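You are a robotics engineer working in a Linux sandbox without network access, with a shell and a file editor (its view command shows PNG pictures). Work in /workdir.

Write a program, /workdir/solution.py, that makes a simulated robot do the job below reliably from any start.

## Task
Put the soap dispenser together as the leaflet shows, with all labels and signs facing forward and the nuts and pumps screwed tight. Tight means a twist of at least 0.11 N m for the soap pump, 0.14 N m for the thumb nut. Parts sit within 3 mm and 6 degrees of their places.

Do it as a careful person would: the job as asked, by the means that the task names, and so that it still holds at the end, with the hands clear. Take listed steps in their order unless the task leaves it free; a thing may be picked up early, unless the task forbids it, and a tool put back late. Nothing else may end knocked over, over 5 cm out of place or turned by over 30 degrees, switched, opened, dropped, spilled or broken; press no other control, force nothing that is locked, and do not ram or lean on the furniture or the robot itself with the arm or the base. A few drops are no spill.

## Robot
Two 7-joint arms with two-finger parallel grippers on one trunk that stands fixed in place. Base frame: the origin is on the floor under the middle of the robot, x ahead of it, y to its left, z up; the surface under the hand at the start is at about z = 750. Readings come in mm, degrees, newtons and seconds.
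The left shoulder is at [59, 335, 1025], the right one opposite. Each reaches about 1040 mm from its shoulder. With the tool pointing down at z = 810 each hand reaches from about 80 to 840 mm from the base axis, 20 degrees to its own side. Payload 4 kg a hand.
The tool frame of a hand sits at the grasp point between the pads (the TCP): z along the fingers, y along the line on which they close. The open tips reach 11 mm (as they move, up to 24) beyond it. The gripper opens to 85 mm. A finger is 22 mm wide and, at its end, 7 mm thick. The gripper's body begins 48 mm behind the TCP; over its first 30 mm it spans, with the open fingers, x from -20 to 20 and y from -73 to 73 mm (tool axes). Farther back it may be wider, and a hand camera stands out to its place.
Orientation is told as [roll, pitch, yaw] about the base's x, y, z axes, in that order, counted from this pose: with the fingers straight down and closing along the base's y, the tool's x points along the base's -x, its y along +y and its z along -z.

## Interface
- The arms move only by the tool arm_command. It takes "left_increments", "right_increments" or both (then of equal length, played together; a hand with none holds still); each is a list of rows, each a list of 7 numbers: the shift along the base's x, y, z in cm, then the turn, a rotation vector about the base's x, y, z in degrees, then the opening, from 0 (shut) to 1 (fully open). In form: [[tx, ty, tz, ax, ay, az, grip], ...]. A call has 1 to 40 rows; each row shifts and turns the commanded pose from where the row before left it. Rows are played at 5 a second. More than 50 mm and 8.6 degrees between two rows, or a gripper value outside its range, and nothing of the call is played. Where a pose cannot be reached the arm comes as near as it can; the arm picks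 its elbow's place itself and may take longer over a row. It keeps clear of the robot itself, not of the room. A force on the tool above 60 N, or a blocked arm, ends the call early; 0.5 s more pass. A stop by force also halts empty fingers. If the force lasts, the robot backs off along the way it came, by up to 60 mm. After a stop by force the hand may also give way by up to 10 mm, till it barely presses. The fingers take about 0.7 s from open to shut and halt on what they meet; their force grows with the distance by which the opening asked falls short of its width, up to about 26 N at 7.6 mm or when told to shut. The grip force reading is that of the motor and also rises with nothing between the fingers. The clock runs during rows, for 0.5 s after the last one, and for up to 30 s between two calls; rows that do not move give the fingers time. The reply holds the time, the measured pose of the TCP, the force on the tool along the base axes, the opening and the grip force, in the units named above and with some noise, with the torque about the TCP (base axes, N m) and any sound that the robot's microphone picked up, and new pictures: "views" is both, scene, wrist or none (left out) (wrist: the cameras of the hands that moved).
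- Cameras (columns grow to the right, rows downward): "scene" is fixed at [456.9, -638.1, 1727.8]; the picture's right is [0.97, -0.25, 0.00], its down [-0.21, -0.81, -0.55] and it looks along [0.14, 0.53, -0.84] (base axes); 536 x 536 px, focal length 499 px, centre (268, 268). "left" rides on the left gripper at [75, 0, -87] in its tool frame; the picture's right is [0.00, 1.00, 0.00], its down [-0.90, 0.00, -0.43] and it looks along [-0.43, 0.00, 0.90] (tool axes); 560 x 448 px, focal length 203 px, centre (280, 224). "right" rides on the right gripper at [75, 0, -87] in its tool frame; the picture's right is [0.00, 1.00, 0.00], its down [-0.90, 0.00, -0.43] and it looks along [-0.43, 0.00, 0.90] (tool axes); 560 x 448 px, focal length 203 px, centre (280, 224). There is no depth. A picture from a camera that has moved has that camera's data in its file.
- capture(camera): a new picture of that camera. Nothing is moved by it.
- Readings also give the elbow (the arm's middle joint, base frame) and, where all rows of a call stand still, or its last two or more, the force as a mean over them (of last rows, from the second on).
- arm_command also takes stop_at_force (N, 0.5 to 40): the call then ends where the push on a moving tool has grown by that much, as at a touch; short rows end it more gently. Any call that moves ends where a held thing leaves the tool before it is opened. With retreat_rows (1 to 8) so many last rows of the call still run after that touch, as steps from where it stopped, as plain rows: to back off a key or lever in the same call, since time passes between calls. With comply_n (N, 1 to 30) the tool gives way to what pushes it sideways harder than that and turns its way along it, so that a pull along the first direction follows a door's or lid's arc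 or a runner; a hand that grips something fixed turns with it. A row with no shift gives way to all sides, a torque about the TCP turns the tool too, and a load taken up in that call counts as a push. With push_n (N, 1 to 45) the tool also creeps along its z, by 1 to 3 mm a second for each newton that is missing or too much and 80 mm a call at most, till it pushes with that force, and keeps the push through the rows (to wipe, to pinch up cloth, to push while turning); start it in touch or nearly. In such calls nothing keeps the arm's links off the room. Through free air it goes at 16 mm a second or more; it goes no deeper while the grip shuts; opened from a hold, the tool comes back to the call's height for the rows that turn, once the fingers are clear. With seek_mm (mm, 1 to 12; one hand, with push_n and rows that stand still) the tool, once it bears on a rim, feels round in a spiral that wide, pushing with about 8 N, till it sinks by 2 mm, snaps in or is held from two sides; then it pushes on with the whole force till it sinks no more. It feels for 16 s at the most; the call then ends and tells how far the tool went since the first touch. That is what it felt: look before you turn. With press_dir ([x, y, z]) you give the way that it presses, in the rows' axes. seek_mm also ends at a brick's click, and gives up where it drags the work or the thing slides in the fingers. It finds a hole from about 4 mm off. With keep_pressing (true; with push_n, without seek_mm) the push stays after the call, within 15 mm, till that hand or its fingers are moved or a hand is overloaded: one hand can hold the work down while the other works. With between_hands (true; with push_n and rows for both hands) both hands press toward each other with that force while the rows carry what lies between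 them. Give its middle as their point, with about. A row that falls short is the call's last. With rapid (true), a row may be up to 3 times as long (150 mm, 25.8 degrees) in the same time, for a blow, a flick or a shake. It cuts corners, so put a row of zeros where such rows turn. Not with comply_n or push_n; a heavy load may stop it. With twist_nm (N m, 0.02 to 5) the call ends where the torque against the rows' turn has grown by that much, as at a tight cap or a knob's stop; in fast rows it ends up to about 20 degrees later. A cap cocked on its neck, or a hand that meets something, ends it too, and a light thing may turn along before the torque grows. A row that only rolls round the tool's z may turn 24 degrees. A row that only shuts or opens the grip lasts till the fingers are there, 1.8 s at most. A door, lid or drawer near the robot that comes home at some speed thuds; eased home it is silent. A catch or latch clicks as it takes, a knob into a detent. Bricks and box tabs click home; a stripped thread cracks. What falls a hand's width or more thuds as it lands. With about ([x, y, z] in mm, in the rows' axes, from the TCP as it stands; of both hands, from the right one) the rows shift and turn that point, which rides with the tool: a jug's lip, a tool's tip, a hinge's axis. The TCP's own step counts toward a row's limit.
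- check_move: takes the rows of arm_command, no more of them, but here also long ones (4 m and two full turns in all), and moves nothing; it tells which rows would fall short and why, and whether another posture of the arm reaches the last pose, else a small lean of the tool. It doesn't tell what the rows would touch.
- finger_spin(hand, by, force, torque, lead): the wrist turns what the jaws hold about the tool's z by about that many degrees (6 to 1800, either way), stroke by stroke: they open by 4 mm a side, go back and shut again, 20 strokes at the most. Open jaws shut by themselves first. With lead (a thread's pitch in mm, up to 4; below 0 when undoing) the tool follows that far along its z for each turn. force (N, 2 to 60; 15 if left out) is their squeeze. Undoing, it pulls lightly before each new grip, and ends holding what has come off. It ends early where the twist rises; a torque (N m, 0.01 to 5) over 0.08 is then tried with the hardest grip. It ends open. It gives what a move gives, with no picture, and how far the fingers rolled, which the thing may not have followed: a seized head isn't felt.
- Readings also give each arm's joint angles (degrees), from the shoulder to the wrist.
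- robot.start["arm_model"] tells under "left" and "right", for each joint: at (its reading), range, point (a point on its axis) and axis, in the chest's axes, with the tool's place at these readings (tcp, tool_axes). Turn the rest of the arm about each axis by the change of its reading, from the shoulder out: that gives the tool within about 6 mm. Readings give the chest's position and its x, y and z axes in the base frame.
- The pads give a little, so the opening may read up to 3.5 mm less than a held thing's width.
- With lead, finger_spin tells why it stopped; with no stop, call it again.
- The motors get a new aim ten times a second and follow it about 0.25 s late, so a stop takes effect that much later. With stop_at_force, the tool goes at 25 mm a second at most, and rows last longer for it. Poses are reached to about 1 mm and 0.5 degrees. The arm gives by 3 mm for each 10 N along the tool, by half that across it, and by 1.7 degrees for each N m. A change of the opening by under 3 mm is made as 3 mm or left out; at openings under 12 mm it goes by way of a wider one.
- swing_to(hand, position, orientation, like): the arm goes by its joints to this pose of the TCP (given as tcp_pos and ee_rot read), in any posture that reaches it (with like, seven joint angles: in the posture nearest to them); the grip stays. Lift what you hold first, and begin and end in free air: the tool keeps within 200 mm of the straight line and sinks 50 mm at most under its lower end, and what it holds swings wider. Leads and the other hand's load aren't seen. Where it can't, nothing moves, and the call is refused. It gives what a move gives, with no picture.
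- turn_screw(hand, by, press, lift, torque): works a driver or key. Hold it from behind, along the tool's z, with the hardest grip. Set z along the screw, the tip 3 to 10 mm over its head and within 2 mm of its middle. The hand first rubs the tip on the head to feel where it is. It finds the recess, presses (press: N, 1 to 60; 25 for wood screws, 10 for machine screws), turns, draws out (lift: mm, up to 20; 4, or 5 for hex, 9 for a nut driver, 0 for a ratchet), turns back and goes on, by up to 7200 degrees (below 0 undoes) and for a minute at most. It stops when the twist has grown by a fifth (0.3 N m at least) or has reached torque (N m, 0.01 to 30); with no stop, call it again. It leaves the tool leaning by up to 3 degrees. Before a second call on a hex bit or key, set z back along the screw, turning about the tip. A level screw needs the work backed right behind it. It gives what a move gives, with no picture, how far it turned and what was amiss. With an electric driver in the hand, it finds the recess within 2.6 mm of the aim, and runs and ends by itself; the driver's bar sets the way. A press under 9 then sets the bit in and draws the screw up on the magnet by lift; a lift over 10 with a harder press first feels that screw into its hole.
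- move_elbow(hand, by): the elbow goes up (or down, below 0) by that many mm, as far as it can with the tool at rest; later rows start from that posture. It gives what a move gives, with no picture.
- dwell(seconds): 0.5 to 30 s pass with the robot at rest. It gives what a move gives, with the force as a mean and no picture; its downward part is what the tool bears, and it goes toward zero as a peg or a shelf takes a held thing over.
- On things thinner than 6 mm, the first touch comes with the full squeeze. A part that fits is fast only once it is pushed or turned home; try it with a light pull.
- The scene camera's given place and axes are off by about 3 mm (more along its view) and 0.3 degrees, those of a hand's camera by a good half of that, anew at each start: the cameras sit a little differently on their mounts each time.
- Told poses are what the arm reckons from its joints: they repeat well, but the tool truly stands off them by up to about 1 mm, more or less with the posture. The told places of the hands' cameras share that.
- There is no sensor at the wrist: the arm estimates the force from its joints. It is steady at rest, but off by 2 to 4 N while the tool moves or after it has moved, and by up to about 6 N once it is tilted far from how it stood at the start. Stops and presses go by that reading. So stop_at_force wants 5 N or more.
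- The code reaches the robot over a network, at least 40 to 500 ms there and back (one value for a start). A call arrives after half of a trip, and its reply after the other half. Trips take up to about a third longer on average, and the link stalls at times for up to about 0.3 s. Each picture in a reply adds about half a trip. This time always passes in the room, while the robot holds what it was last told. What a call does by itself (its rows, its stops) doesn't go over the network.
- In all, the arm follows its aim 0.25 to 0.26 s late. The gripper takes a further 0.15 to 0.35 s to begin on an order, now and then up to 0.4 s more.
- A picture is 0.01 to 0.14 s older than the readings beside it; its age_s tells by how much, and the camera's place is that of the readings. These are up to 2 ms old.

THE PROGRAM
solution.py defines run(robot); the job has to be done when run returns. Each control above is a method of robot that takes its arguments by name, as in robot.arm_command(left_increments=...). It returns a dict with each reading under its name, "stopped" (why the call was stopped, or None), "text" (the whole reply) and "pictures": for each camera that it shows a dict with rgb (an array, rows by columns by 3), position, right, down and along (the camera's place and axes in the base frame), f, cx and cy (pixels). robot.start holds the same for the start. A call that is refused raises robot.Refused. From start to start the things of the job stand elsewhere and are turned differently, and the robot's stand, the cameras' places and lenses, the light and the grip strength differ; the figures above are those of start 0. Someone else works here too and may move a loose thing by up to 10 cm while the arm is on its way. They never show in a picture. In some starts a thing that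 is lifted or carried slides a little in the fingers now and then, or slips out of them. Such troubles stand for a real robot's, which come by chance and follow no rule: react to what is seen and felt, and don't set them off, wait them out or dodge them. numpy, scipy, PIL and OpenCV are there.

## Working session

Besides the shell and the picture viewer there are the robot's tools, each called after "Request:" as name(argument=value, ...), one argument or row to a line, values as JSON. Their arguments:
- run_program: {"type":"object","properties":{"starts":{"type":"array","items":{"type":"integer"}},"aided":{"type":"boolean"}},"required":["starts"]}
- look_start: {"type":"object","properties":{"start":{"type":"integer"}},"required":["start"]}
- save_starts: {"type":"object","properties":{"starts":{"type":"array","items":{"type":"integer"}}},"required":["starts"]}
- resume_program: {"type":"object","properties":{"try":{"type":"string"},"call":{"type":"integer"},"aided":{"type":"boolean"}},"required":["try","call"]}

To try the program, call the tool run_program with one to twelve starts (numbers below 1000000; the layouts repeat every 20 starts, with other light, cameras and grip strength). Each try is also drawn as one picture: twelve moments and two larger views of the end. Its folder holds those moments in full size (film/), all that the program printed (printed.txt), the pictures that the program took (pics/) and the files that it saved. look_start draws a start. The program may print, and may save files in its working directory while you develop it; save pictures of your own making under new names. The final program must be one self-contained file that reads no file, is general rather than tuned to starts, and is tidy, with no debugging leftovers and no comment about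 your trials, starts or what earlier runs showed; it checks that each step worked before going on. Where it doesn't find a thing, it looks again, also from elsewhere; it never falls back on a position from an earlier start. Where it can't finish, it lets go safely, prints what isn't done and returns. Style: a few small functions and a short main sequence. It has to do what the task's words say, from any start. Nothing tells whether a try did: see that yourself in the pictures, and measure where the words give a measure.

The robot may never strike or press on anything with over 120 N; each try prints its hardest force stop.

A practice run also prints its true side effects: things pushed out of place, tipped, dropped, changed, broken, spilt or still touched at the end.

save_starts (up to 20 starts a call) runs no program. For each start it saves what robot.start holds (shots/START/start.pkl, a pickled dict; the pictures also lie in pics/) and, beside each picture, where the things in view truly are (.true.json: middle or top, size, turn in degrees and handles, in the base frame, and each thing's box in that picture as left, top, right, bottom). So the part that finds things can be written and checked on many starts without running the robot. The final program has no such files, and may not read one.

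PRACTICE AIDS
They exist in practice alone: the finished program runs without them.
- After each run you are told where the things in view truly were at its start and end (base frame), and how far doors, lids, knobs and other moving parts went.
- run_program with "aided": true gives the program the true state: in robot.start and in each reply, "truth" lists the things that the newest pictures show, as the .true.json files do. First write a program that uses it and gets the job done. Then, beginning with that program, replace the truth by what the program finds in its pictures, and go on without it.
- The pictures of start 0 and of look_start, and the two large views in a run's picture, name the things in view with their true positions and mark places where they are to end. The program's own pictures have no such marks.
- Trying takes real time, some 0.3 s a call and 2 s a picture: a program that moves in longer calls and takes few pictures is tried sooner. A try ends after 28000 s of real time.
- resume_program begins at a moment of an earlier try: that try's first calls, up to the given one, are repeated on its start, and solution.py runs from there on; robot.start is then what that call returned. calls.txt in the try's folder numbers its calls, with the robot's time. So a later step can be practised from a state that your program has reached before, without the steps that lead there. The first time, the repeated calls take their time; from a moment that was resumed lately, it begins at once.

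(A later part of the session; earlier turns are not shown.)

```bash
cd /workdir; cat src/g_bench* src/h_job*
```

```text
# ---------------------------------------------------------------- the table

SURE, ENOUGH = 0.62, 0.42
Plan = namedtuple("Plan", "arm grip target")


def best(options):
    return max(options, key=lambda option: option[0], default=(0, None))


def crowding(tool, opening, cloud):
    """What it costs to bring the hand straight down past a cloud of points; endless if it would hit one."""
    hand, cost = hand_shape(opening, True), 0
    bottom = apply(tool, hand.cloud)[:, 2].min()
    points = apply(inv(tool), cloud[(cloud[:, 2] > bottom - 12) & (norm(cloud[:, :2] - tool[:2, 3], axis=1) < 300)])
    for margin, price in (12, 0.5), (6, 1), (3, 2), (1.5, 3), (0, np.inf):
        points = points[hand.hides(apply(inv(tool), tool[:3, 3] - 1e5 * UP), points, margin)]
        cost += price if len(points) else 0
    return cost if bottom > TABLE else np.inf


class Bench:
    """Both arms, and what is known of the things on the table."""

    def __init__(self, robot):
        self.arms = [Arm(robot, side) for side in ("left", "right")]
        self.active = None
        self.stand = stand = Thing("stand", STAND)
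        board, rack, self.rest = Thing("refill board", BOARD), Thing("pump board", RACK), Thing("plate rest", REST)
        kinds = ("shampoo", GREEN, -70), ("conditioner", ORANGE, 0), ("body wash", PURPLE, 70)
        self.plate = Plate("lock plate", None, stand, (0, 16, 118), self.rest)
        self.parts = [*(Bottle(f"{kind} refill", colour, stand, (x, 16, 12), board) for kind, colour, x in kinds),
                      self.plate,
                      Nut("left thumb nut", GOLD, stand, (-125, 16, 126), rack),
                      Nut("right thumb nut", GOLD, stand, (125, 16, 126), rack),
                      *(Pump(f"{kind} pump", BLACK, stand, (x, 16, 132), rack) for kind, _, x in kinds),
                      *(Sign(f"{kind} sign", colour, stand, (x, -35, 12), board) for kind, colour, x in kinds)]
        self.things = [self.stand, board, rack, Thing("leaflet", LEAFLET), *self.parts, self.rest]

    def others(self, *skipped):
        held = [arm.part for arm in self.arms]
        return [(thing.shape, thing.pose) for thing in self.things if thing.pose is not None and thing not in (*skipped, *held)]

    def cloud(self, *skipped):
        return np.concatenate([np.zeros((0, 3))] + [apply(pose, shape.cloud) for shape, pose in self.others(*skipped)])

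    def move(self, thing, pose):
        for rider in self.parts:
            if rider.base is thing and rider.pose is not None:
                rider.pose = pose @ inv(thing.pose) @ rider.pose
        thing.pose = pose

    def use(self, arm):
        self.arms[arm.sign > 0].park()
        self.active = arm
        return arm

    def look(self, arm):
        """Takes a picture, and learns from it how a held part sits in the fingers."""
        arm.play([STILL], views="wrist")
        view = View(arm, arm.reply["pictures"][arm.side])
        if part := arm.part:
            part.pose = fit(part.shape, part.pose, [view], [], arm.tool, part.play)[1]
            arm.hold = inv(arm.tool) @ part.pose
            view.load = [(part.shape, part.pose)]
        return view

    def look_from(self, arm, tool, opening=85):
        self.use(arm).rise()
        arm.opening = opening
        arm.travel(tool)
        if arm.tool[2, 3] > tool[2, 3] + 10 and arm.lower(tool):
            raise Trouble("something is in the way")
        return self.look(arm)

    def find(self, thing, views):
        """Fits a thing where it is expected or else anywhere on the table, and tells whether it was found."""
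        others = self.others(thing)
        quality, pose = best(judge(thing, guess, views, others) for guess in thing.expected())
        if quality < SURE:
            rival = best(judge(thing, guess, views, others) for rest in thing.rests for guess in sweep(thing, *rest, views))
            quality, pose = rival if rival[0] > quality + 0.06 else (quality, pose)
        if quality > ENOUGH:
            self.move(thing, pose)
        return quality > ENOUGH

    def orient(self, part, views):
        """Picks the likeliest of a part's lookalike poses, and tells whether it is clearly the one."""
        others = self.others(part)
        options = [judge(part, pose, views, others) for pose in part.lookalikes(part.pose)]
        options = [(quality + 0.25 * marking(part, pose, views, others) - 0.02 * (apart(pose, part.pose)[1] > 12), pose)
                   for quality, pose in options]
        merit, part.pose = best(options)
        facing = part.pose[:3, :3] @ part.facing
        return merit > best([option for option in options if option[1][:3, :3] @ part.facing @ facing < 0.5])[0] + 0.1

    def overview(self):
        views = []
        for arm in self.arms:
            own = [self.look_from(arm, upright((x, y * arm.sign, 1060), yaw * arm.sign))
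                   for x, y, yaw in ((450, 120, 90), (540, 260, 180), (450, 330, 270))]
            table = grid(steps(330, 600, 10), steps(-200, 150, 10), [TABLE])
            arm.white = np.median(np.concatenate([view.probe(view.rgb, table, []) for view in own]), 0)
            views += own
        return views

    def calibrate(self, arm):
        views = [self.look_from(arm, arm.rolled(self.stand.pose[:3, 3] + 225 * UP, roll * arm.sign), opening)
                 for roll, opening in ((120, 85), (0, 50), (-120, 20))]
        calibrate(arm, self.stand, views, self.others(self.stand))

    def survey(self):
        """Looks over the whole table and finds everything that is not on the stand yet."""
        views = self.overview()
        if not self.find(self.stand, views):
            raise Trouble("the stand is not to be seen")
        for arm in self.arms[::-1]:
            if arm.mount is MOUNT:
                self.calibrate(arm)
        for thing in self.things[1:-1]:
            if thing.base is not self.stand and not self.find(thing, views):
                thing.pose = None
        for part in self.parts:
            if part.base is not self.stand and part.pose is not None:
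                self.orient(part, views)
                self.seat(part)
        if self.rest.pose is None and self.plate.pose is not None:
            self.rest.pose = lifted(self.plate.pose, TABLE - self.plate.pose[2, 3])

    def seat(self, part):
        """Notes what a part stands on."""
        part.base = None
        for base in self.stand, part.store:
            if base.pose is not None and base.shape.distance(apply(inv(base.pose), apply(part.pose, part.shape.cloud))).min() < 2.5:
                part.base = base
                break

    def vantages(self, part):
        """Poses from which to see a part from all round: first from safely above, then from as low as there is room."""
        middle, cloud = apply(part.pose, part.middle), self.cloud()
        arm = min(self.arms, key=lambda arm: arm.posture(upright(middle, 0))[2] - 80 * (arm is self.active))
        for rolls, heights in ((110, -110, 0), [975]), ((-50, 50, 145, -145, 0), steps(middle[2] + 70, 975, 30)):
            for roll in rolls:
                side = arm.rolled(middle, roll * arm.sign) @ frame((60, 0, 0))
                tools = (arm.eased(lifted(side, height - middle[2])) for height in heights)
                if (tool := next((tool for tool in tools if crowding(tool, 85, cloud) == 0), None)) is not None:
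                    yield arm, tool

    def inspect(self, part):
        """Looks at a part from around it until it is clear how it lies. Tells whether it was there."""
        views = []
        for arm, tool in self.vantages(part):
            views.append(self.look_from(arm, tool))
            if len(views) > 1:
                if not all(self.find(thing, views) for thing in (part.base, part) if thing):
                    return False
                if self.orient(part, views):
                    break
        self.seat(part)
        return True

    def search(self, part):
        """Looks for a part from close by, all over the table."""
        for arm, y, x in product(self.arms[::-1], (430, 260, 90), (620, 380)):
            views = [self.look_from(arm, arm.rolled((x, y * arm.sign, 990), roll)) for roll in (90, -90)]
            if self.find(part, views) and self.inspect(part):
                return True

    def locate(self, part):
        """Makes sure of where a part is, and searches for it if it has gone."""
        if part.pose is not None and self.inspect(part):
            return True
        part.pose, part.base = None, None
        self.survey()
        return part.pose is not None and self.inspect(part) or self.search(part)

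    def in_place(self, part):
        """Whether a part sits in its place on the stand, screwed down or not."""
        shift, turn = between(part.place, inv(self.stand.pose) @ part.pose)
        yaw = 0 if part.thread else min(abs(wrap(turn[2] - allowed)) for allowed in part.turns)
        return norm(shift[:2]) < 2.5 and -2.5 < shift[2] < part.thread + 2.5 and part.pose[2, 2] > 0.995 and yaw < 20

    def plan(self, part):
        """The arm, grip and target with which the part is moved most easily."""
        cloud = self.cloud(part)

        @lru_cache(maxsize=None)
        def room(grip, target):
            pose, grip = part.pose if target is None else targets[target].pose, part.grips[grip]
            return crowding(pose @ grip.pose, grip.opening, np.r_[cloud, apply(pose, part.shape.cloud)])

        targets = [target for target in part.targets() if target.base is self.stand
                   or part.shape.distance(apply(inv(target.pose), self.cloud(part, target.base))).min() > 12]
        options = []
        for arm, (g, grip) in product(self.arms, enumerate(part.grips)):
            if (cost := grip.cost + arm.strain(part.pose @ grip.pose)) < np.inf:
                options += [(cost + target.cost + arm.strain(target.pose @ grip.pose), arm, g, t) for t, target in enumerate(targets)]
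        least, plan = np.inf, None
        for cost, arm, g, t in sorted(options, key=lambda option: option[0]):
            if cost < least and cost + room(g, None) < least and (total := cost + room(g, None) + room(g, t)) < least:
                least, plan = total, Plan(arm, part.grips[g], targets[t])
        if not plan:
            raise Trouble("there is no room to take it")
        return plan


# ---------------------------------------------------------------- the job

TWIST = 0.18


def home_in(bench, arm, thing, place, height):
    """Brings the hand to a height above a place on a thing, watching that thing on the way. Returns the tool's goal."""
    hold, sidestep = (lambda: arm.hold, arm.part.sidestep) if arm.part else (frame, 0)
    for _ in range(4 if arm.part else 1):
        views = []
        for side, raised in (sidestep, arm.aloft), (-sidestep, partial(lifted, height=height)):
            before = thing.pose
            views.append(bench.look_from(arm, raised(before @ place @ inv(hold()) @ frame((0, side, 0))), arm.opening))
            if not bench.find(thing, views):
                raise Trouble(f"the {thing.name} is not where it was")
            if max(apart(before, thing.pose, place[:3, 3])) > 8:
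                break
        else:
            return thing.pose @ place @ inv(hold())
    raise Trouble(f"the {thing.name} has been moved")


def close_on(arm, grip):
    arm.set_fingers(0)
    if abs(arm.gap - grip.width) > 3.5:
        arm.set_fingers(grip.opening)
        raise Trouble("the fingers did not close on it")


def pick(bench, arm, part, grip):
    bench.use(arm).set_fingers(grip.opening)
    goal = home_in(bench, arm, part, grip.pose, apply(part.pose, part.shape.cloud)[:, 2].max() + 15 - arm.lowest(part.pose @ grip.pose)[2])
    if arm.lower(goal) and arm.tool[2, 3] > goal[2, 3] + 2.5:
        raise Trouble("the fingers met something")
    close_on(arm, grip)
    arm.hold = inv(arm.tool) @ part.pose
    arm.hold[1, 3] = inv(grip.pose)[1, 3]
    arm.part, arm.width, part.origin, part.base = part, arm.gap, part.pose, None
    arm.follow([lifted(arm.aim, part.depth + 6)], 8)


def let_go(arm, opening):
    arm.part = None
    arm.set_fingers(opening)
    arm.follow([lifted(arm.aim, 25)], 8)


def put(bench, arm, part, grip, target):
    for _ in range(4):
        goal = home_in(bench, arm, target.base, target.place, part.depth + 8)
        arm.lower(lifted(goal, -7), 2.5)
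        if arm.tool[2, 3] < goal[2, 3] + 2.5:
            part.base, part.tight = target.base, False
            return let_go(arm, grip.opening)
    raise Trouble("it does not go in")


def put_back(arm):
    """Sets a held part down where it was taken."""
    goal = arm.part.origin @ inv(arm.hold)
    arm.travel(goal)
    arm.lower(lifted(goal, -10))
    let_go(arm, min(arm.width + 12, 85))


def roll(arm, angle, lead=0, pace=20, **options):
    """Turns the tool clockwise about its own axis, following a thread."""
    count, axis = int(abs(angle) / pace) + 1, arm.aim[:3, 2]
    return arm.play([np.r_[axis * lead / 360, axis] * angle / count] * count + [STILL], **options)


def stroke(arm, part, grip, position, angle, pace):
    """Takes a threaded part, turns it and lets go. Tells whether it resisted."""
    if arm.lower(upright(position, attitude(arm.aim)[5])) and arm.tool[2, 3] > position[2] + 2.5:
        raise Trouble("the fingers met something")
    close_on(arm, grip)
    before = attitude(arm.tool)[5]
    resisted = "torque" in (roll(arm, angle, part.lead, pace, twist_nm=TWIST) or "")
    part.pose = part.pose @ spin(attitude(arm.tool)[5] - before)
    arm.set_fingers(grip.opening)
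    return resisted


def screw(bench, part):
    """Turns a part down its thread until it resists, and then tries once more, slowly, that it is tight."""
    stand = bench.stand
    place = part.place @ spin(between(stand.pose, part.pose)[1][2])
    _, arm, grip = best((-grip.cost - abs(arm.posture(stand.pose @ place @ grip.pose)[0]) / 300
                         - arm.strain(arm.rolled(part.pose[:3, 3], 0)), arm, grip)
                        for arm, grip in product(bench.arms, part.grips) if grip.pose[2, 2] < -0.99)
    bench.use(arm).set_fingers(grip.opening)
    position = home_in(bench, arm, stand, lifted(place, 1) @ grip.pose, 30 + part.overhang)[:3, 3]
    for _ in range(part.strokes):
        if stroke(arm, part, grip, position, max(arm.posture(arm.tool)[0] + part.sweep / 2, 10), part.pace):
            part.tight = stroke(arm, part, grip, position, 24, 5)
            break
        if part.overhang:
            arm.follow([lifted(arm.aim, part.overhang)])
        roll(arm, -part.sweep)
    part.pose = stand.pose @ part.place @ spin(between(stand.pose, part.pose)[1][2])
    let_go(arm, grip.opening)


def install(bench, part):
    for _ in range(10):
        try:
            if not bench.locate(part):
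                return False
            if not bench.in_place(part):
                arm, grip, target = bench.plan(part)
                pick(bench, arm, part, grip)
                put(bench, arm, part, grip, target)
            elif part.thread and not part.tight:
                screw(bench, part)
            else:
                return True
        except Trouble as trouble:
            print(f"{part.name}: {trouble}")
            for arm in bench.arms:
                if arm.part:
                    put_back(arm)
                arm.rise()


def run(robot):
    bench = Bench(robot)
    bench.survey()
    for part in bench.parts:
        if not install(bench, part):
            break
    for arm in bench.arms:
        arm.park()
```

```bash
cd /workdir; cat dev/debug.py; echo ------; cat dev/rp.py; echo ------; cat dev/sum.sh dev/seg.sh dev/ed.py; ls dev runs; ls runs/020_start0 runs/020_start0/pics | head -40
```

```text
# ================================================================ DEV WRAPPER
import time as _time, pickle as _pickle, traceback as _tb
np.set_printoptions(precision=1, suppress=True, linewidth=200)
_L = open('debug.txt', 'w'); _S = dict(t=0, n=0, truth={}, bench=None, looks=[], calls=[])
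def _log(*a): print(f"[{_S['n']} {_S['t']:.0f}s]", *a, file=_L, flush=True)
def _p(T):
    if T is None: return 'None'
    return '%.1f,%.1f,%.1f y%.1f t%.1f' % (*T[:3, 3], np.degrees(np.arctan2(T[1, 0], T[0, 0])), np.degrees(np.arccos(np.clip(T[2, 2], -1, 1))))
def _tool(a): return '%s %.1f,%.1f,%.1f lean %.0f,%.0f yaw %.0f' % (a.side[0], *attitude(a.tool)) + ' roll %.0f/%.0f' % (a.roll, a.posture(a.tool)[0])
_MID = {STAND: (0, 0, 67.5), BOTTLE: (0, 0, 67.5), PLATE: (0, 0, 4), NUT: (0, 0, 7), PUMP: (0, -7.5, -26), SIGN: (0, 0, 14), BOARD: (0, 0, 8), RACK: (0, 0, 59), LEAFLET: (0, 0, 133), REST: (0, 0, 10)}
def _err(thing, pose=None):
    pose = thing.pose if pose is None else pose
    if pose is None: return ''
    key = 'soap pump' if thing.shape is PUMP else 'thumb nut' if thing.shape is NUT else thing.name
    c = apply(pose, _MID[thing.shape]); T = [t for t in _S['truth'] if key in t['name']]
    if not T: return ''
    t = min(T, key=lambda t: norm(c - t['centre']))
    return 'ERR %s y%.0f T%d' % (c - t['centre'], wrap(np.degrees(np.arctan2(pose[1, 0], pose[0, 0])) - t['yaw']), t['tilt'])
class _Robot:
    def __init__(s, r): s.r = r; s.start = r.start; s.Refused = r.Refused
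    def __getattr__(s, name):
        def call(**kw):
            try: r = getattr(s.r, name)(**kw)
            except s.r.Refused as e: _log('REFUSED', name, e); raise
            _S['n'] += 1; _S['t'] = r.get('time', _S['t'])
            if r.get('pictures'): _S['truth'] = r.get('truth', [])
            side = kw.get('hand') or ('left' if 'left_increments' in kw else 'right')
            extra = [l[:170] for l in r['text'].split('\n') if l and not l.startswith(('left_', 'right_', 'chest', 'time', 'stopped', 'strokes')) and 'allow a turn' not in l and 'picture' not in l]
            if r.get('stopped') or extra: _log('   >', name, side[0], (r.get('stopped') or '')[:100], *extra, r.get(side + '_tcp_pos'), 'F', r.get(side + '_ft_force'), r.get(side + '_ft_torque'), 'gap', r.get(side + '_finger_gap'))
            _S['calls'].append((_S['n'], name, side, {k: v for k, v in r.items() if k.startswith(side) or k in ('time', 'stopped')}))
            return r
        return call
def _wrap(owner, name, before=None, after=None):
    get = owner.get if isinstance(owner, dict) else lambda n: getattr(owner, n)
    f = get(name)
    def g(*a, **k):
        if before: before(*a, **k)
        t0 = _time.process_time(); r = f(*a, **k); _S['cpu'] = _time.process_time() - t0
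        if after: after(r, *a, **k)
        return r
    owner.__setitem__(name, g) if isinstance(owner, dict) else setattr(owner, name, g)
_G = globals(); _Q = []
_wrap(_G, 'judge', after=lambda r, *a: _Q.append(r[0]))
_M = []
_wrap(_G, 'marking', after=lambda r, *a: _M.append(r))
_wrap(Bench, '__init__', after=lambda r, b, *a: _S.update(bench=b))
_wrap(Bench, 'find', lambda *a: _Q.clear(), lambda r, b, t, v: _log('  find', t.name, len(v), 'v', r, 'q %.2f/%.2f n%d' % (_Q[0] if _Q else 0, max(_Q, default=0), len(_Q)), _p(t.pose), _err(t), '%.1fs' % _S['cpu']))
_wrap(Bench, 'orient', lambda *a: (_Q.clear(), _M.clear()), lambda r, b, t, v: len(_Q) > 1 and _log('  orient', t.name, r, ' '.join('%.0f/%.0f' % (100 * q, 10 * m) for q, m in zip(_Q, _M)), _p(t.pose), _err(t)))
def _after_look(v, b, a):
    _S['looks'].append(dict(n=_S['n'], side=a.side, tool=a.tool, gap=a.gap, mount=a.mount, white=a.white, held=a.part and a.part.name, hold=a.hold, before=_S['hold'], poses={t.name: t.pose for t in b.things}, truth=_S['truth']))
    if a.part:
        d = between(_S['hold'], a.hold); _log(' look', _tool(a), 'hold change', d[0], d[1], _err(a.part))
    else: _log(' look', _tool(a))
_wrap(Bench, 'look', lambda b, a: _S.update(hold=a.hold), _after_look)
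_wrap(Bench, 'plan', after=lambda r, b, p: _log('PLAN', p.name, r[0].side, 'grip', attitude(r[1].pose), 'to', r[2].base.name, _p(r[2].place), 'rolls %.0f %.0f' % (r[0].posture(p.pose @ r[1].pose)[0], r[0].posture(r[2].pose @ r[1].pose)[0]), '%.1fs' % _S['cpu']))
_wrap(Bench, 'in_place', after=lambda r, b, p: _log('IN_PLACE', p.name, r, *between(p.place, inv(b.stand.pose) @ p.pose)))
_wrap(Bench, 'survey', lambda b: _log('SURVEY'))
_wrap(Arm, 'unwind', lambda a: _log(' unwind', _tool(a), a.reply[a.side + '_joint angles']), lambda r, a: _log('     ->', _tool(a), a.reply[a.side + '_joint angles']))
_wrap(_G, 'pick', after=lambda r, b, a, p, g: _log(' picked', p.name, _tool(a), 'gap', a.gap))
_wrap(_G, 'let_go', lambda a, o: _log(' let go', _tool(a), a.part and _p(inv(_S['bench'].stand.pose) @ a.part.pose)))
_wrap(_G, 'screw', lambda b, p: _log('SCREW', p.name), lambda r, b, p: _log(' screwed', p.tight))
_wrap(_G, 'stroke', lambda a, *k: _S.update(y=attitude(a.tool)[5]), lambda r, a, p, g, pos, ang, pace: _log('  stroke', '%.0f/%.0f' % ((_S['y'] - attitude(a.tool)[5] + 10) % 360 - 10, ang), r, _tool(a)))
_wrap(_G, 'install', lambda b, p: _log('=====', p.name), lambda r, b, p: _log('===== done', p.name, r))
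def _trouble(self, *a):
    Exception.__init__(self, *a); _log('TROUBLE', *a, '@', '<'.join(f.name for f in _tb.extract_stack()[::-1][1:9] if f.name not in ('g', '<listcomp>', '<genexpr>')))
Trouble.__init__ = _trouble
_run = run
def run(robot):
    try: _run(_Robot(robot))
    except BaseException:
        _log(_tb.format_exc()); print(_tb.format_exc()[-500:])
    finally:
        _log('END cpu %.0f' % _time.process_time()); _pickle.dump(dict(looks=_S['looks'], calls=_S['calls']), open('looks.pkl', 'wb'))
------
"""replay helpers: R=Run('018_start0'); R.view(n); R.bench(n)"""
import sys,pickle,types,glob,json
sys.path.insert(0,'/workdir/dev')
from off import *
ns={}; source('abcdefgh',ns); globals().update({k:v for k,v in ns.items() if not k.startswith('__')})
_start=pickle.load(open('/workdir/data/20.pkl','rb'))[0][1]
class Run:
    def __init__(s,name):
        s.dir=glob.glob(f'/workdir/runs/{name}*')[0]; d=pickle.load(open(s.dir+'/looks.pkl','rb')); s.looks={l['n']:l for l in d['looks']}; s.calls=d['calls']
        F=sorted((f[:-4] for f in glob.glob(s.dir+'/pics/*.png')),key=lambda f:int(f.split('/')[-1].split('_')[0])); s.files=dict(zip(list(s.looks)[::-1],F[::-1]))
        s.b=Bench(types.SimpleNamespace(start=_start)); s.t={t.name:t for t in s.b.things}
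    def view(s,n,load=True,mount=None):
        l=s.looks[n]; f=s.files[n]; p=json.load(open(f+'.json')); p['rgb']=np.array(Image.open(f+'.png').convert('RGB'))
        last=[k for k in s.looks.values() if k['side']==l['side']][-1]
        a=types.SimpleNamespace(side=l['side'],tool=l['tool'],gap=l['gap'],mount=last['mount'] if mount is None else mount,white=last['white']); v=View(a,p); v.l=l
        if load and l['held']: v.load=[(s.t[l['held']].shape,l['poses'][l['held']])]
        return v
    def bench(s,n):
        l=s.looks[n]
        for k,p in l['poses'].items(): s.t[k].pose=p
        for a in s.b.arms: a.part=s.t[l['held']] if l['held'] and a.side==l['side'] else None
        return s.b
    def draw(s,n,names=(),size=(700,560),focus=None,g=.8,pad=25,after=False):
        v=s.view(n,False); b=s.bench(n); P=[]
        if after:
            m=min([k for k in s.looks if k>n],default=n); b=s.bench(m)
        for k in names:
            t=s.t[k]; P.append(v.contour(t.shape,t.pose,b.others(t))[0])
        P=np.concatenate(P) if P else np.zeros((0,3))
        if focus is None:
            F=apply(v.camera,np.array([[-280,-224,v.focal],[280,224,v.focal]])); pad=0
        else: F=apply(s.t[focus].pose,s.t[focus].shape.cloud)
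        return crop(v,F,size,pad,g,False,P if len(P) else None,str(n))
def P(T): return '%.1f,%.1f,%.1f y%.1f t%.1f' % (*T[:3, 3], np.degrees(np.arctan2(T[1, 0], T[0, 0])), np.degrees(np.arccos(np.clip(T[2, 2], -1, 1))))
------
#!/bin/bash
# compact view of a run's log
for d in "$@"; do echo "## $d"; grep -hE "TROUBLE|REFUSED|PLAN|IN_PLACE .* True|let go|SURVEY|screwed|Error|done .* False|END|    > " /workdir/runs/$d*/debug.txt | grep -v "changed by as much\|fingers rolled" | cut -c1-200; done
#!/bin/bash
# seg.sh run from to
awk -F'[][ ]' -v a=$2 -v b=$3 '$2>=a && $2<=b' /workdir/runs/$1*/debug.txt | sed 's/stopped in row \([0-9]*\) ([a-z]* hand): the force on the tool changed by as much as was asked; the commanded/touch row \1/; s/stopped in row \([0-9]*\) ([a-z]* hand): the torque grew by the amount asked; the commanded pose is now the mea[a-z]*/twist row \1/; s/arm_command //' | grep -v "unwind\|     ->" | cut -c1-${4:-190}
import glob
def sub(key,*pairs):
    p=glob.glob(f'/workdir/src/{key}_*.py')[0] if len(key)==1 else key; s=open(p).read()
    for a,b in zip(pairs[::2],pairs[1::2]):
        assert s.count(a)==1,(s.count(a),a)
        s=s.replace(a,b)
    open(p,'w').write(s)
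def cut(key,a,b,new):
    p=glob.glob(f'/workdir/src/{key}_*.py')[0] if len(key)==1 else key; s=open(p).read()
    assert s.count(a)==1,(s.count(a),a)
    i=s.index(a); j=s.index(b,i+1) if b else len(s)
    open(p,'w').write(s[:i]+new+s[j:])
dev:
base.py
collect.py
debug.py
ed.py
exp1.py
fit0.py
off.py
rp.py
seg.sh
sum.sh
tools.py

runs:
002_start13
003_start0
004_start0
005_start0
006_start0
007_start0
008_start0
009_start0
010_start0
011_start0
012_start0
013_start0
014_start20
014_start22
015_start21
015_start23
015_start24
015_start25
015_start26
015_start27
015_start28
015_start29
015_start30
015_start31
015_start32
015_start33
016_start34
016_start35
016_start36
016_start37
016_start38
016_start39
017_start0
018_start0
019_start0
020_start0
020_start1
020_start13
020_start3
020_start5
020_start7
runs/020_start0:
calls.txt
debug.txt
film
film.png
looks.pkl
pics
printed.txt
solution.py

runs/020_start0/pics:
000_left.json
000_left.png
000_right.json
000_right.png
000_scene.json
000_scene.png
006_left.json
006_left.png
008_left.json
008_left.png
011_left.json
011_left.png
016_right.json
016_right.png
019_right.json
019_right.png
022_right.json
022_right.png
025_right.json
025_right.png
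027_right.json
027_right.png
030_right.json
030_right.png
036_left.json
036_left.png
038_left.json
038_left.png
041_left.json
```

View /workdir/start0/pics/000_scene.png

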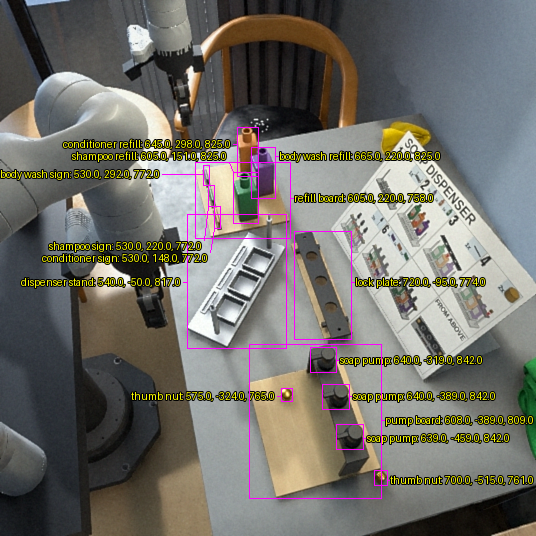

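```bash
cd /workdir; sed -i 's#runs/\$1\*/#runs/$1/#' dev/seg.sh; sed -i 's#runs/\$d\*/#runs/$d/#' dev/sum.sh; sed -i "s#glob.glob(f'/workdir/runs/{name}\*')\[0\]#f'/workdir/runs/{name}'#" dev/rp.py; grep -n "=====" runs/020_start0/debug.txt; cat runs/020_start0/printed.txt | head -30; cat dev/off.py | head -60
```

```text
47:[30 74s] ===== shampoo refill
80:[62 184s] ===== done shampoo refill True
81:[62 184s] ===== conditioner refill
114:[94 262s] ===== done conditioner refill True
115:[94 262s] ===== body wash refill
146:[125 338s] ===== done body wash refill True
147:[125 338s] ===== lock plate
171:[156 420s] ===== done lock plate True
172:[156 420s] ===== left thumb nut
225:[251 668s] ===== done left thumb nut True
226:[251 668s] ===== right thumb nut
395:[481 1245s] ===== done right thumb nut True
396:[481 1245s] ===== shampoo pump
508:[627 1666s] ===== done shampoo pump False
right thumb nut: there is no room to take it
right thumb nut: there is no room to take it
"""offline helpers: exec the sources, load data"""
import sys,pickle,types,glob,json
import numpy as np, cv2
from PIL import Image
np.set_printoptions(precision=2,suppress=True,linewidth=170)
def source(parts,ns):
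    for p in parts: exec(compile(open(glob.glob(f'/workdir/src/{p}_*.py')[0]).read(),p,'exec'),ns)
def mont(ims,cols,out='/workdir/tmp/a.png'):
    w=max(i.shape[1] for i in ims);h=max(i.shape[0] for i in ims)
    M=np.zeros((h*((len(ims)+cols-1)//cols),w*cols,3),np.uint8)
    for k,i in enumerate(ims): M[h*(k//cols):h*(k//cols)+i.shape[0],w*(k%cols):w*(k%cols)+i.shape[1]]=i
    Image.fromarray(M).save(out)
def crop(v,pts,size=340,pad=8,g=.8,dots=True,extra=None,label=None):
    uv=v.pixels(pts); lo,hi=uv.min(0)-pad,uv.max(0)+pad; c=(lo+hi)/2; size=np.broadcast_to(size,2); s=(size/(hi-lo)).min()
    M=np.array([[-s,0,size[0]/2+c[0]*s],[0,-s,size[1]/2+c[1]*s]])
    im=(255*np.clip(cv2.warpAffine(v.rgb,M,tuple(int(x) for x in size),flags=cv2.INTER_CUBIC),0,1)**g).astype(np.uint8)
    for P,col in ((uv if dots else [],(255,0,0)),([] if extra is None else v.pixels(extra),(0,255,255))):
        for p in P: cv2.circle(im,tuple(((M[:,:2]@p+M[:,2])*16).astype(int).tolist()),14,col,-1,cv2.LINE_AA,4)
    if label: cv2.putText(im,label,(2,13),0,.45,(255,255,0))
    return im
class Start:
    def __init__(s,n,ns,tags=None,cal=True):
        Rot=ns['Rotation']; s.n=n; log=pickle.load(open(f'/workdir/data/{n}.pkl','rb')); s.views=[]; s.arms={}; seen={}
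        for tag,r in log:
            for t in r.get('truth',[]):
                if not any(k==t['name'] and np.linalg.norm(np.subtract(u['centre'],t['centre']))<15 for (k,_),u in seen.items()): seen[t['name'],len(seen)]=t
            for side,p in r['pictures'].items():
                if side=='scene': continue
                tool=ns['frame'](r[side+'_tcp_pos'],Rot.from_euler('xyz',r[side+'_ee_rot'],degrees=True).as_rotvec(degrees=True))@ns['frame'](turn=(0,180,0))
                a=s.arms.setdefault(side,types.SimpleNamespace(side=side,mount=ns['frame']((75,0,-87),Rot.from_euler('xyz',[-25.45,0,90],degrees=True).as_rotvec(degrees=True))))
                a.tool,a.gap=tool,r[side+'_finger_gap']
                if tags is None or tag in tags:
                    v=ns['View'](a,p); v.tag=tag; v.gap=a.gap; s.views.append(v)
        s.truth=list(seen.values())
        for h,a in s.arms.items():
            tab=ns['grid'](ns['steps'](330,600,10),ns['steps'](-200,150,10),[750]); V=s.v('survey',h)
            if V: a.white=np.median(np.concatenate([ns['sample'](v.rgb,v.pixels(tab[v.sees(tab,[])])[None])[0] for v in V]),0)
        try:
            M=pickle.load(open('/workdir/tmp/mounts.pkl','rb'))[n]; s.cal={h:m[0] for h,m in M.items()}; s.stand={h:m[1] for h,m in M.items()}
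            if cal:
                for h,a in s.arms.items(): a.mount=s.cal[h]
        except FileNotFoundError: pass
    def t(s,name): return [t for t in s.truth if name in t['name']]
    def v(s,tag,side=None): return [v for v in s.views if v.tag in tag.split() and side in(None,v.arm.side)]
def dims(build,D,items,ns,free=None,sig=2.,reach=1.5,rounds=2):
    """items: (view,pose,others,fingers); build(D,view)->shape. Returns updated D."""
    D=dict(D); free=free or list(D); apply=ns['apply']; inv=np.linalg.inv; D0=dict(D)
    for _ in range(rounds):
        R=[];M=[];W=[]; cache={}
        for v,pose,others,fingers in items:
            def sh(k):
                key=(k,None if fingers else v.gap)
                if key not in cache: cache[key]=build({**D,**({k:D[k]+1e-4} if k else {})},v)
                return cache[key]
            eye=apply(inv(pose),v.camera[:3,3])
            def raw(s):
                p,a,o,r=np.split(s.edges,[3,6,9],1); n=ns['unit'](np.cross(a,p-eye))*np.sign(r); return p+n*abs(r),a,(n*o).sum(1)>=.69*np.linalg.norm(o,axis=1)
            p,a,ok=raw(sh(None)); ok&=~sh(None).hides(eye,p,-.3); ok&=v.sees(apply(pose,p),others,fingers)
            if ok.sum()<4: continue
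            m,w,g=v.match(apply(pose,p[ok]),a[ok]@pose[:3,:3].T,reach); g=g@pose[:3,:3]
```

View /workdir/runs/020_start0/film.png

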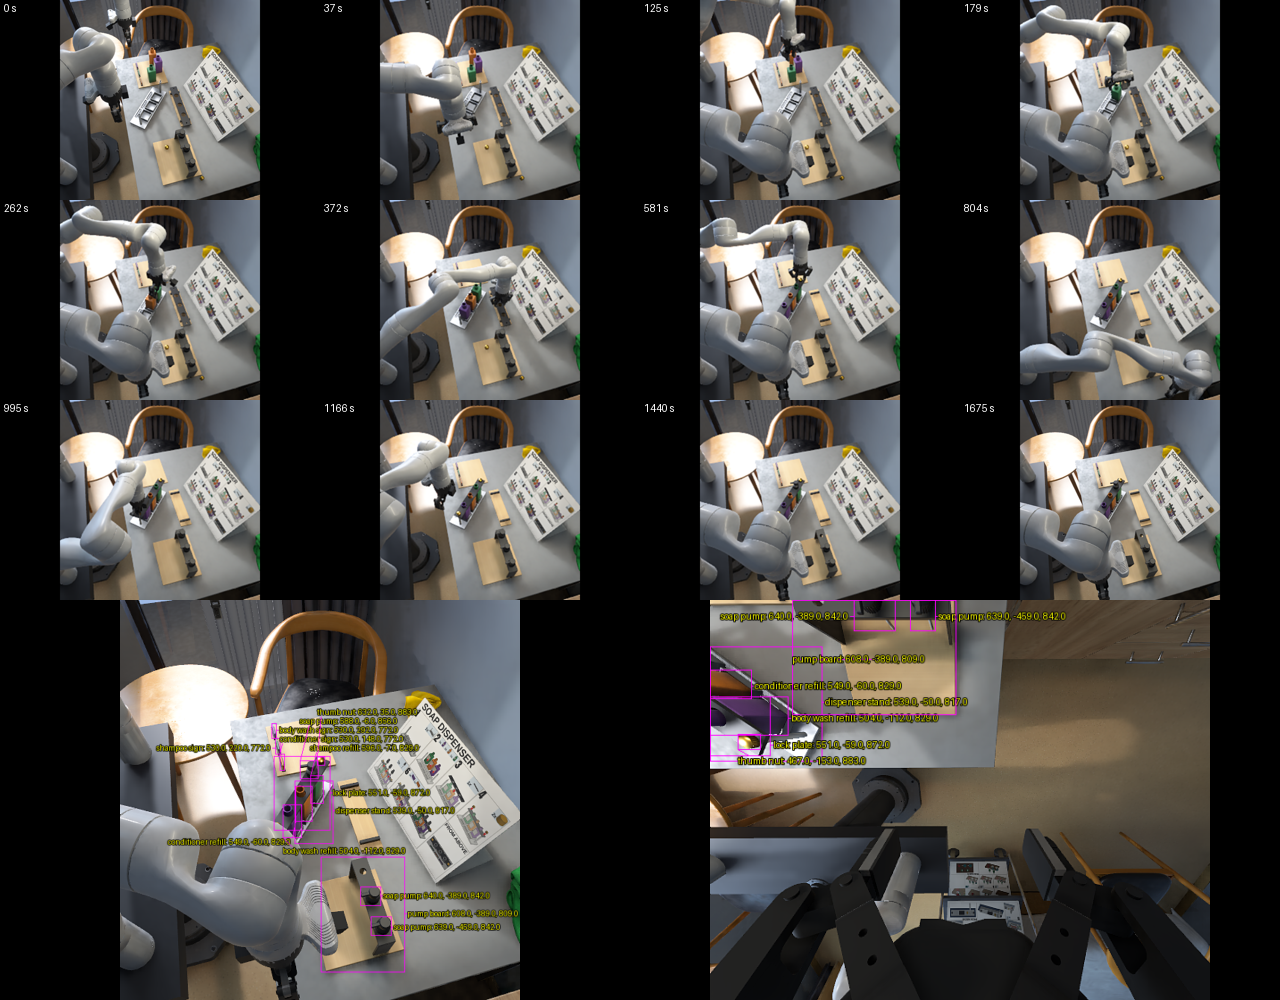

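```bash
cd /workdir; sed -n 396,470p runs/020_start0/debug.txt | grep -v "unwind\|     ->" | cut -c1-200
```

```text
[481 1245s] ===== shampoo pump
[483 1251s]  look r 635.9,-379.2,974.4 lean 0,-0 yaw 77 roll -81/-103
[485 1258s]  look r 621.5,-268.1,974.0 lean -0,0 yaw -63 roll 106/105
[485 1258s]   find pump board 2 v True q 0.81/0.81 n1 607.9,-389.1,749.8 y-90.3 t0.0 ERR [-0.1 -0.1 -0.2] y-0 T0 0.1s
[485 1258s]   find shampoo pump 2 v True q 0.59/0.59 n9 648.2,-319.2,867.5 y-91.0 t0.0 ERR [ 0.7 -0.1 -0.5] y-1 T0 1.8s
[485 1258s]   orient shampoo pump True 59/0 55/0 48/0 47/0 51/0 50/0 46/0 50/0 50/0 54/0 50/0 49/0 47/0 51/0 50/0 48/0 48/0 52/0 648.2,-319.2,867.5 y-91.0 t0.0 ERR [ 0.7 -0.1 -0.5] y-1 T0
[485 1258s] IN_PLACE shampoo pump False [200.4 245.  -14.2] [-0.   0.  40.3]
[485 1258s] PLAN shampoo pump right grip [  0.    0.   25.6  -0.    0.  -90. ] to stand -70.0,16.0,138.0 y0.0 t0.0 rolls -8 -77 0.2s
[488 1268s]  look r 648.7,-319.6,971.0 lean 0,0 yaw 179 roll 5/-7
[488 1268s]   find shampoo pump 1 v True q 0.68/0.68 n1 648.0,-319.4,868.6 y-90.0 t0.0 ERR [ 0.5 -0.4  0.6] y-0 T0 0.0s
[491 1272s]  look r 648.9,-319.9,950.6 lean 0,0 yaw 180 roll 6/-6
[491 1272s]   find shampoo pump 2 v True q 0.68/0.68 n1 648.5,-319.5,869.0 y-90.2 t0.0 ERR [ 1.  -0.5  1. ] y-0 T0 0.1s
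[494 1280s]  picked shampoo pump r 649.4,-320.0,1000.7 lean 0,0 yaw 180 roll 5/-6 gap 32.0
[497 1285s]  look r 594.0,-10.4,1070.8 lean 1,-2 yaw 139 roll -66/-75 hold change [-0.5  0.1  0.6] [-0.3 -1.1  0.1] ERR [ 0.  -0.5  0.8] y-0 T2
[497 1285s]   find stand 1 v True q 0.66/0.66 n1 537.9,-48.4,749.4 y-131.4 t0.1 ERR [-1.1  1.7 -0.1] y-0 T0 0.1s
[500 1290s]  look r 597.8,-7.4,1020.3 lean -1,-1 yaw 139 roll -66/-76 hold change [ 0.  -0.1  0.1] [-0.1  0.2  0.5] ERR [ 0.2 -0.7  1.1] y-1 T1
[500 1290s]   find stand 2 v True q 0.68/0.68 n1 537.8,-48.5,749.4 y-131.4 t0.1 ERR [-1.2  1.6 -0.1] y-0 T0 0.1s
[502 1302s]    > arm_command r stopped in row 11 (right hand): the force on the tool changed by as much as was asked; the commanded [597.7, -8.0, 913.2] F [0.5, 0.7, 1.9] [-0.23, 0.06, -0.22] gap 32.0
[502 1302s]  let go r 597.7,-8.0,913.2 lean -0,-1 yaw 139 roll -62/-77 -69.9,17.0,138.7 y0.1 t0.2
[507 1308s]  look r 613.2,-64.7,974.8 lean 0,0 yaw 106 roll -89/-104
[509 1316s]  look r 546.0,27.9,974.4 lean -0,-0 yaw -34 roll 102/105
[509 1316s]   find stand 2 v True q 0.60/0.60 n3 538.1,-49.6,749.8 y-131.0 t0.1 ERR [-0.9  0.5  0.3] y-0 T0 1.7s
[509 1316s]   find shampoo pump 2 v True q 0.58/0.58 n9 596.8,-7.2,887.6 y-133.8 t0.3 ERR [ 0.3 -0.1 -0.4] y-3 T0 1.7s
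[509 1316s]   orient shampoo pump True 58/0 51/0 48/0 48/0 51/0 49/0 47/0 49/0 50/0 45/0 50/0 50/0 50/0 48/0 49/0 47/0 52/0 53/0 596.8,-7.2,887.6 y-133.9 t0.3 ERR [ 0.3 -0.1 -0.4] y-3 T0
[509 1316s] IN_PLACE shampoo pump True [-0.4  0.6  5.8] [-0.1 -0.2 -2.9]
[509 1316s] SCREW shampoo pump
[514 1332s]  look l 595.7,-6.8,971.4 lean -0,-0 yaw 136 roll -10/-8
[514 1332s]   find stand 1 v True q 0.80/0.80 n1 537.3,-48.6,749.8 y-131.5 t0.1 ERR [-1.7  1.5  0.3] y-1 T0 0.1s
[516 1334s]  look l 595.5,-6.3,993.3 lean -0,-0 yaw 136 roll -11/-9
[516 1334s]   find stand 2 v True q 0.79/0.79 n1 537.4,-48.6,749.8 y-131.4 t0.1 ERR [-1.7  1.4  0.3] y-0 T0 0.1s
[520 1344s]   stroke 81/81 False l 595.7,-6.2,909.1 lean 0,0 yaw 55 roll -78/-89
[526 1359s]   stroke 181/181 False l 595.5,-6.1,909.2 lean -0,-0 yaw 54 roll -82/-89
[532 1374s]   stroke 181/180 False l 596.0,-6.7,906.9 lean -0,-0 yaw 53 roll -80/-90
[538 1389s]   stroke 179/180 False l 595.5,-6.7,906.2 lean -0,-0 yaw 54 roll -74/-89
[543 1400s]    > arm_command l stopped in row 4 (left hand): the torque grew by the amount asked; the commanded pose is now the mea [595.9, -6.1, 907.5] F [-0.2, 1.1, 1.2] [-0.14, 0.12, -0.01] gap 32.
[544 1402s]   stroke 40/180 True l 595.9,-6.2,907.6 lean 0,0 yaw -166 roll 38/50
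[548 1408s]   stroke 24/24 False l 595.6,-6.9,908.5 lean 0,0 yaw 170 roll 17/26
[548 1408s]  let go l 595.6,-6.9,908.5 lean 0,0 yaw 170 roll 17/26 None
[550 1410s]  screwed False
[553 1415s]  look l 612.8,50.2,974.1 lean 0,0 yaw -107 roll 90/104
[555 1422s]  look l 545.1,-39.8,973.8 lean -0,-0 yaw 34 roll -103/-105
[555 1422s]   find shampoo pump 2 v False q 0.00/0.00 n9 595.6,-6.6,881.7 y-99.7 t0.1 ERR [ 0.3  0.6 -0.3] y-4 T0 1.5s
[555 1422s] SURVEY
[557 1427s]  look l 449.7,119.8,1058.7 lean -0,0 yaw 90 roll -60/-56
[559 1431s]  look l 539.4,260.0,1058.9 lean 0,-0 yaw -180 roll 4/14
[561 1435s]  look l 449.8,329.8,1059.2 lean -0,0 yaw -90 roll 82/97
[565 1444s]  look r 449.8,-119.5,1059.8 lean 0,-0 yaw -90 roll 58/55
[567 1448s]  look r 540.0,-259.2,1059.7 lean -0,0 yaw -180 roll -5/-14
[569 1452s]  look r 450.0,-329.1,1059.1 lean -0,-0 yaw 90 roll -84/-98
[569 1452s]   find stand 6 v True q 0.69/0.69 n1 537.7,-48.9,749.8 y-131.4 t0.1 ERR [-1.3  1.1  0.3] y-0 T0 0.4s
[569 1452s]   find refill board 6 v True q 0.75/0.75 n1 605.4,220.5,749.5 y-90.0 t0.0  0.2s
[569 1452s]   find pump board 6 v True q 0.75/0.75 n1 607.9,-388.8,750.3 y-90.3 t0.0 ERR [-0.1  0.2  0.3] y-0 T0 0.1s
[569 1452s]   find leaflet 6 v True q 0.70/0.70 n1 921.1,-141.3,750.5 y-81.9 t0.0  0.1s
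[569 1452s]   find shampoo pump 6 v False q 0.04/0.16 n13 None  3.3s
[569 1452s]   find conditioner pump 6 v True q 0.59/0.59 n9 648.9,-389.4,867.2 y-90.3 t0.0 ERR [ 1.4 -0.4 -0.8] y-0 T0 2.6s
[569 1452s]   find body wash pump 6 v True q 0.59/0.59 n9 647.0,-459.0,868.9 y-92.4 t0.0 ERR [0.5 0.4 0.9] y-2 T0 2.6s
[569 1452s]   find shampoo sign 6 v True q 0.72/0.72 n1 530.1,220.7,757.9 y-90.1 t0.0 ERR [ 0.1  0.7 -0.1] y-0 T0 0.2s
[569 1452s]   find conditioner sign 6 v True q 0.71/0.71 n1 530.0,147.3,758.3 y-89.9 t0.0 ERR [ 0.  -0.7  0.3] y0 T0 0.2s
[569 1452s]   find body wash sign 6 v True q 0.83/0.83 n1 530.2,292.4,757.7 y-90.0 t0.0 ERR [ 0.2  0.4 -0.3] y0 T0 0.2s
[569 1452s]   orient conditioner pump True 59/0 53/0 51/0 51/0 48/0 49/0 50/0 53/0 53/0 50/0 48/0 52/0 51/0 50/0 47/0 50/0 49/0 52/0 648.9,-389.4,867.2 y-90.3 t0.0 ERR [ 1.4 -0.4 -0.8] y-0 T0
[569 1452s]   orient body wash pump True 59/0 48/0 45/0 44/0 46/0 46/0 46/0 45/0 46/0 48/0 46/0 44/0 45/0 47/0 46/0 48/0 49/0 47/0 647.0,-459.0,868.9 y-92.4 t0.0 ERR [0.5 0.4 0.9] y-2 T0
[569 1452s]   orient shampoo sign False 72/0 72/0 530.1,220.7,757.8 y-90.1 t0.0 ERR [ 0.1  0.7 -0.2] y-0 T0
[569 1452s]   orient conditioner sign False 71/0 70/0 530.0,147.3,758.4 y-89.9 t0.0 ERR [ 0.  -0.7  0.4] y0 T0
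[569 1452s]   orient body wash sign False 83/0 83/0 530.2,292.4,757.6 y-90.0 t0.0 ERR [ 0.2  0.4 -0.4] y-0 T0
[571 1471s]  look r 619.1,-429.5,990.8 lean 0,-0 yaw -95 roll 92/90
[573 1478s]  look r 618.7,-428.5,991.0 lean -0,-0 yaw 85 roll -71/-90
[573 1478s]   find shampoo pump 2 v False q 0.00/0.10 n13 None  1.6s
[575 1486s]  look r 379.2,-431.3,991.3 lean 0,-0 yaw -98 roll 100/91
[577 1492s]  look r 379.9,-429.0,989.0 lean 0,-0 yaw 82 roll -78/-90
[577 1492s]   find shampoo pump 2 v False q 0.00/0.14 n13 None  1.8s
[579 1501s]  look r 618.6,-259.3,988.0 lean -0,0 yaw -78 roll 86/90
```

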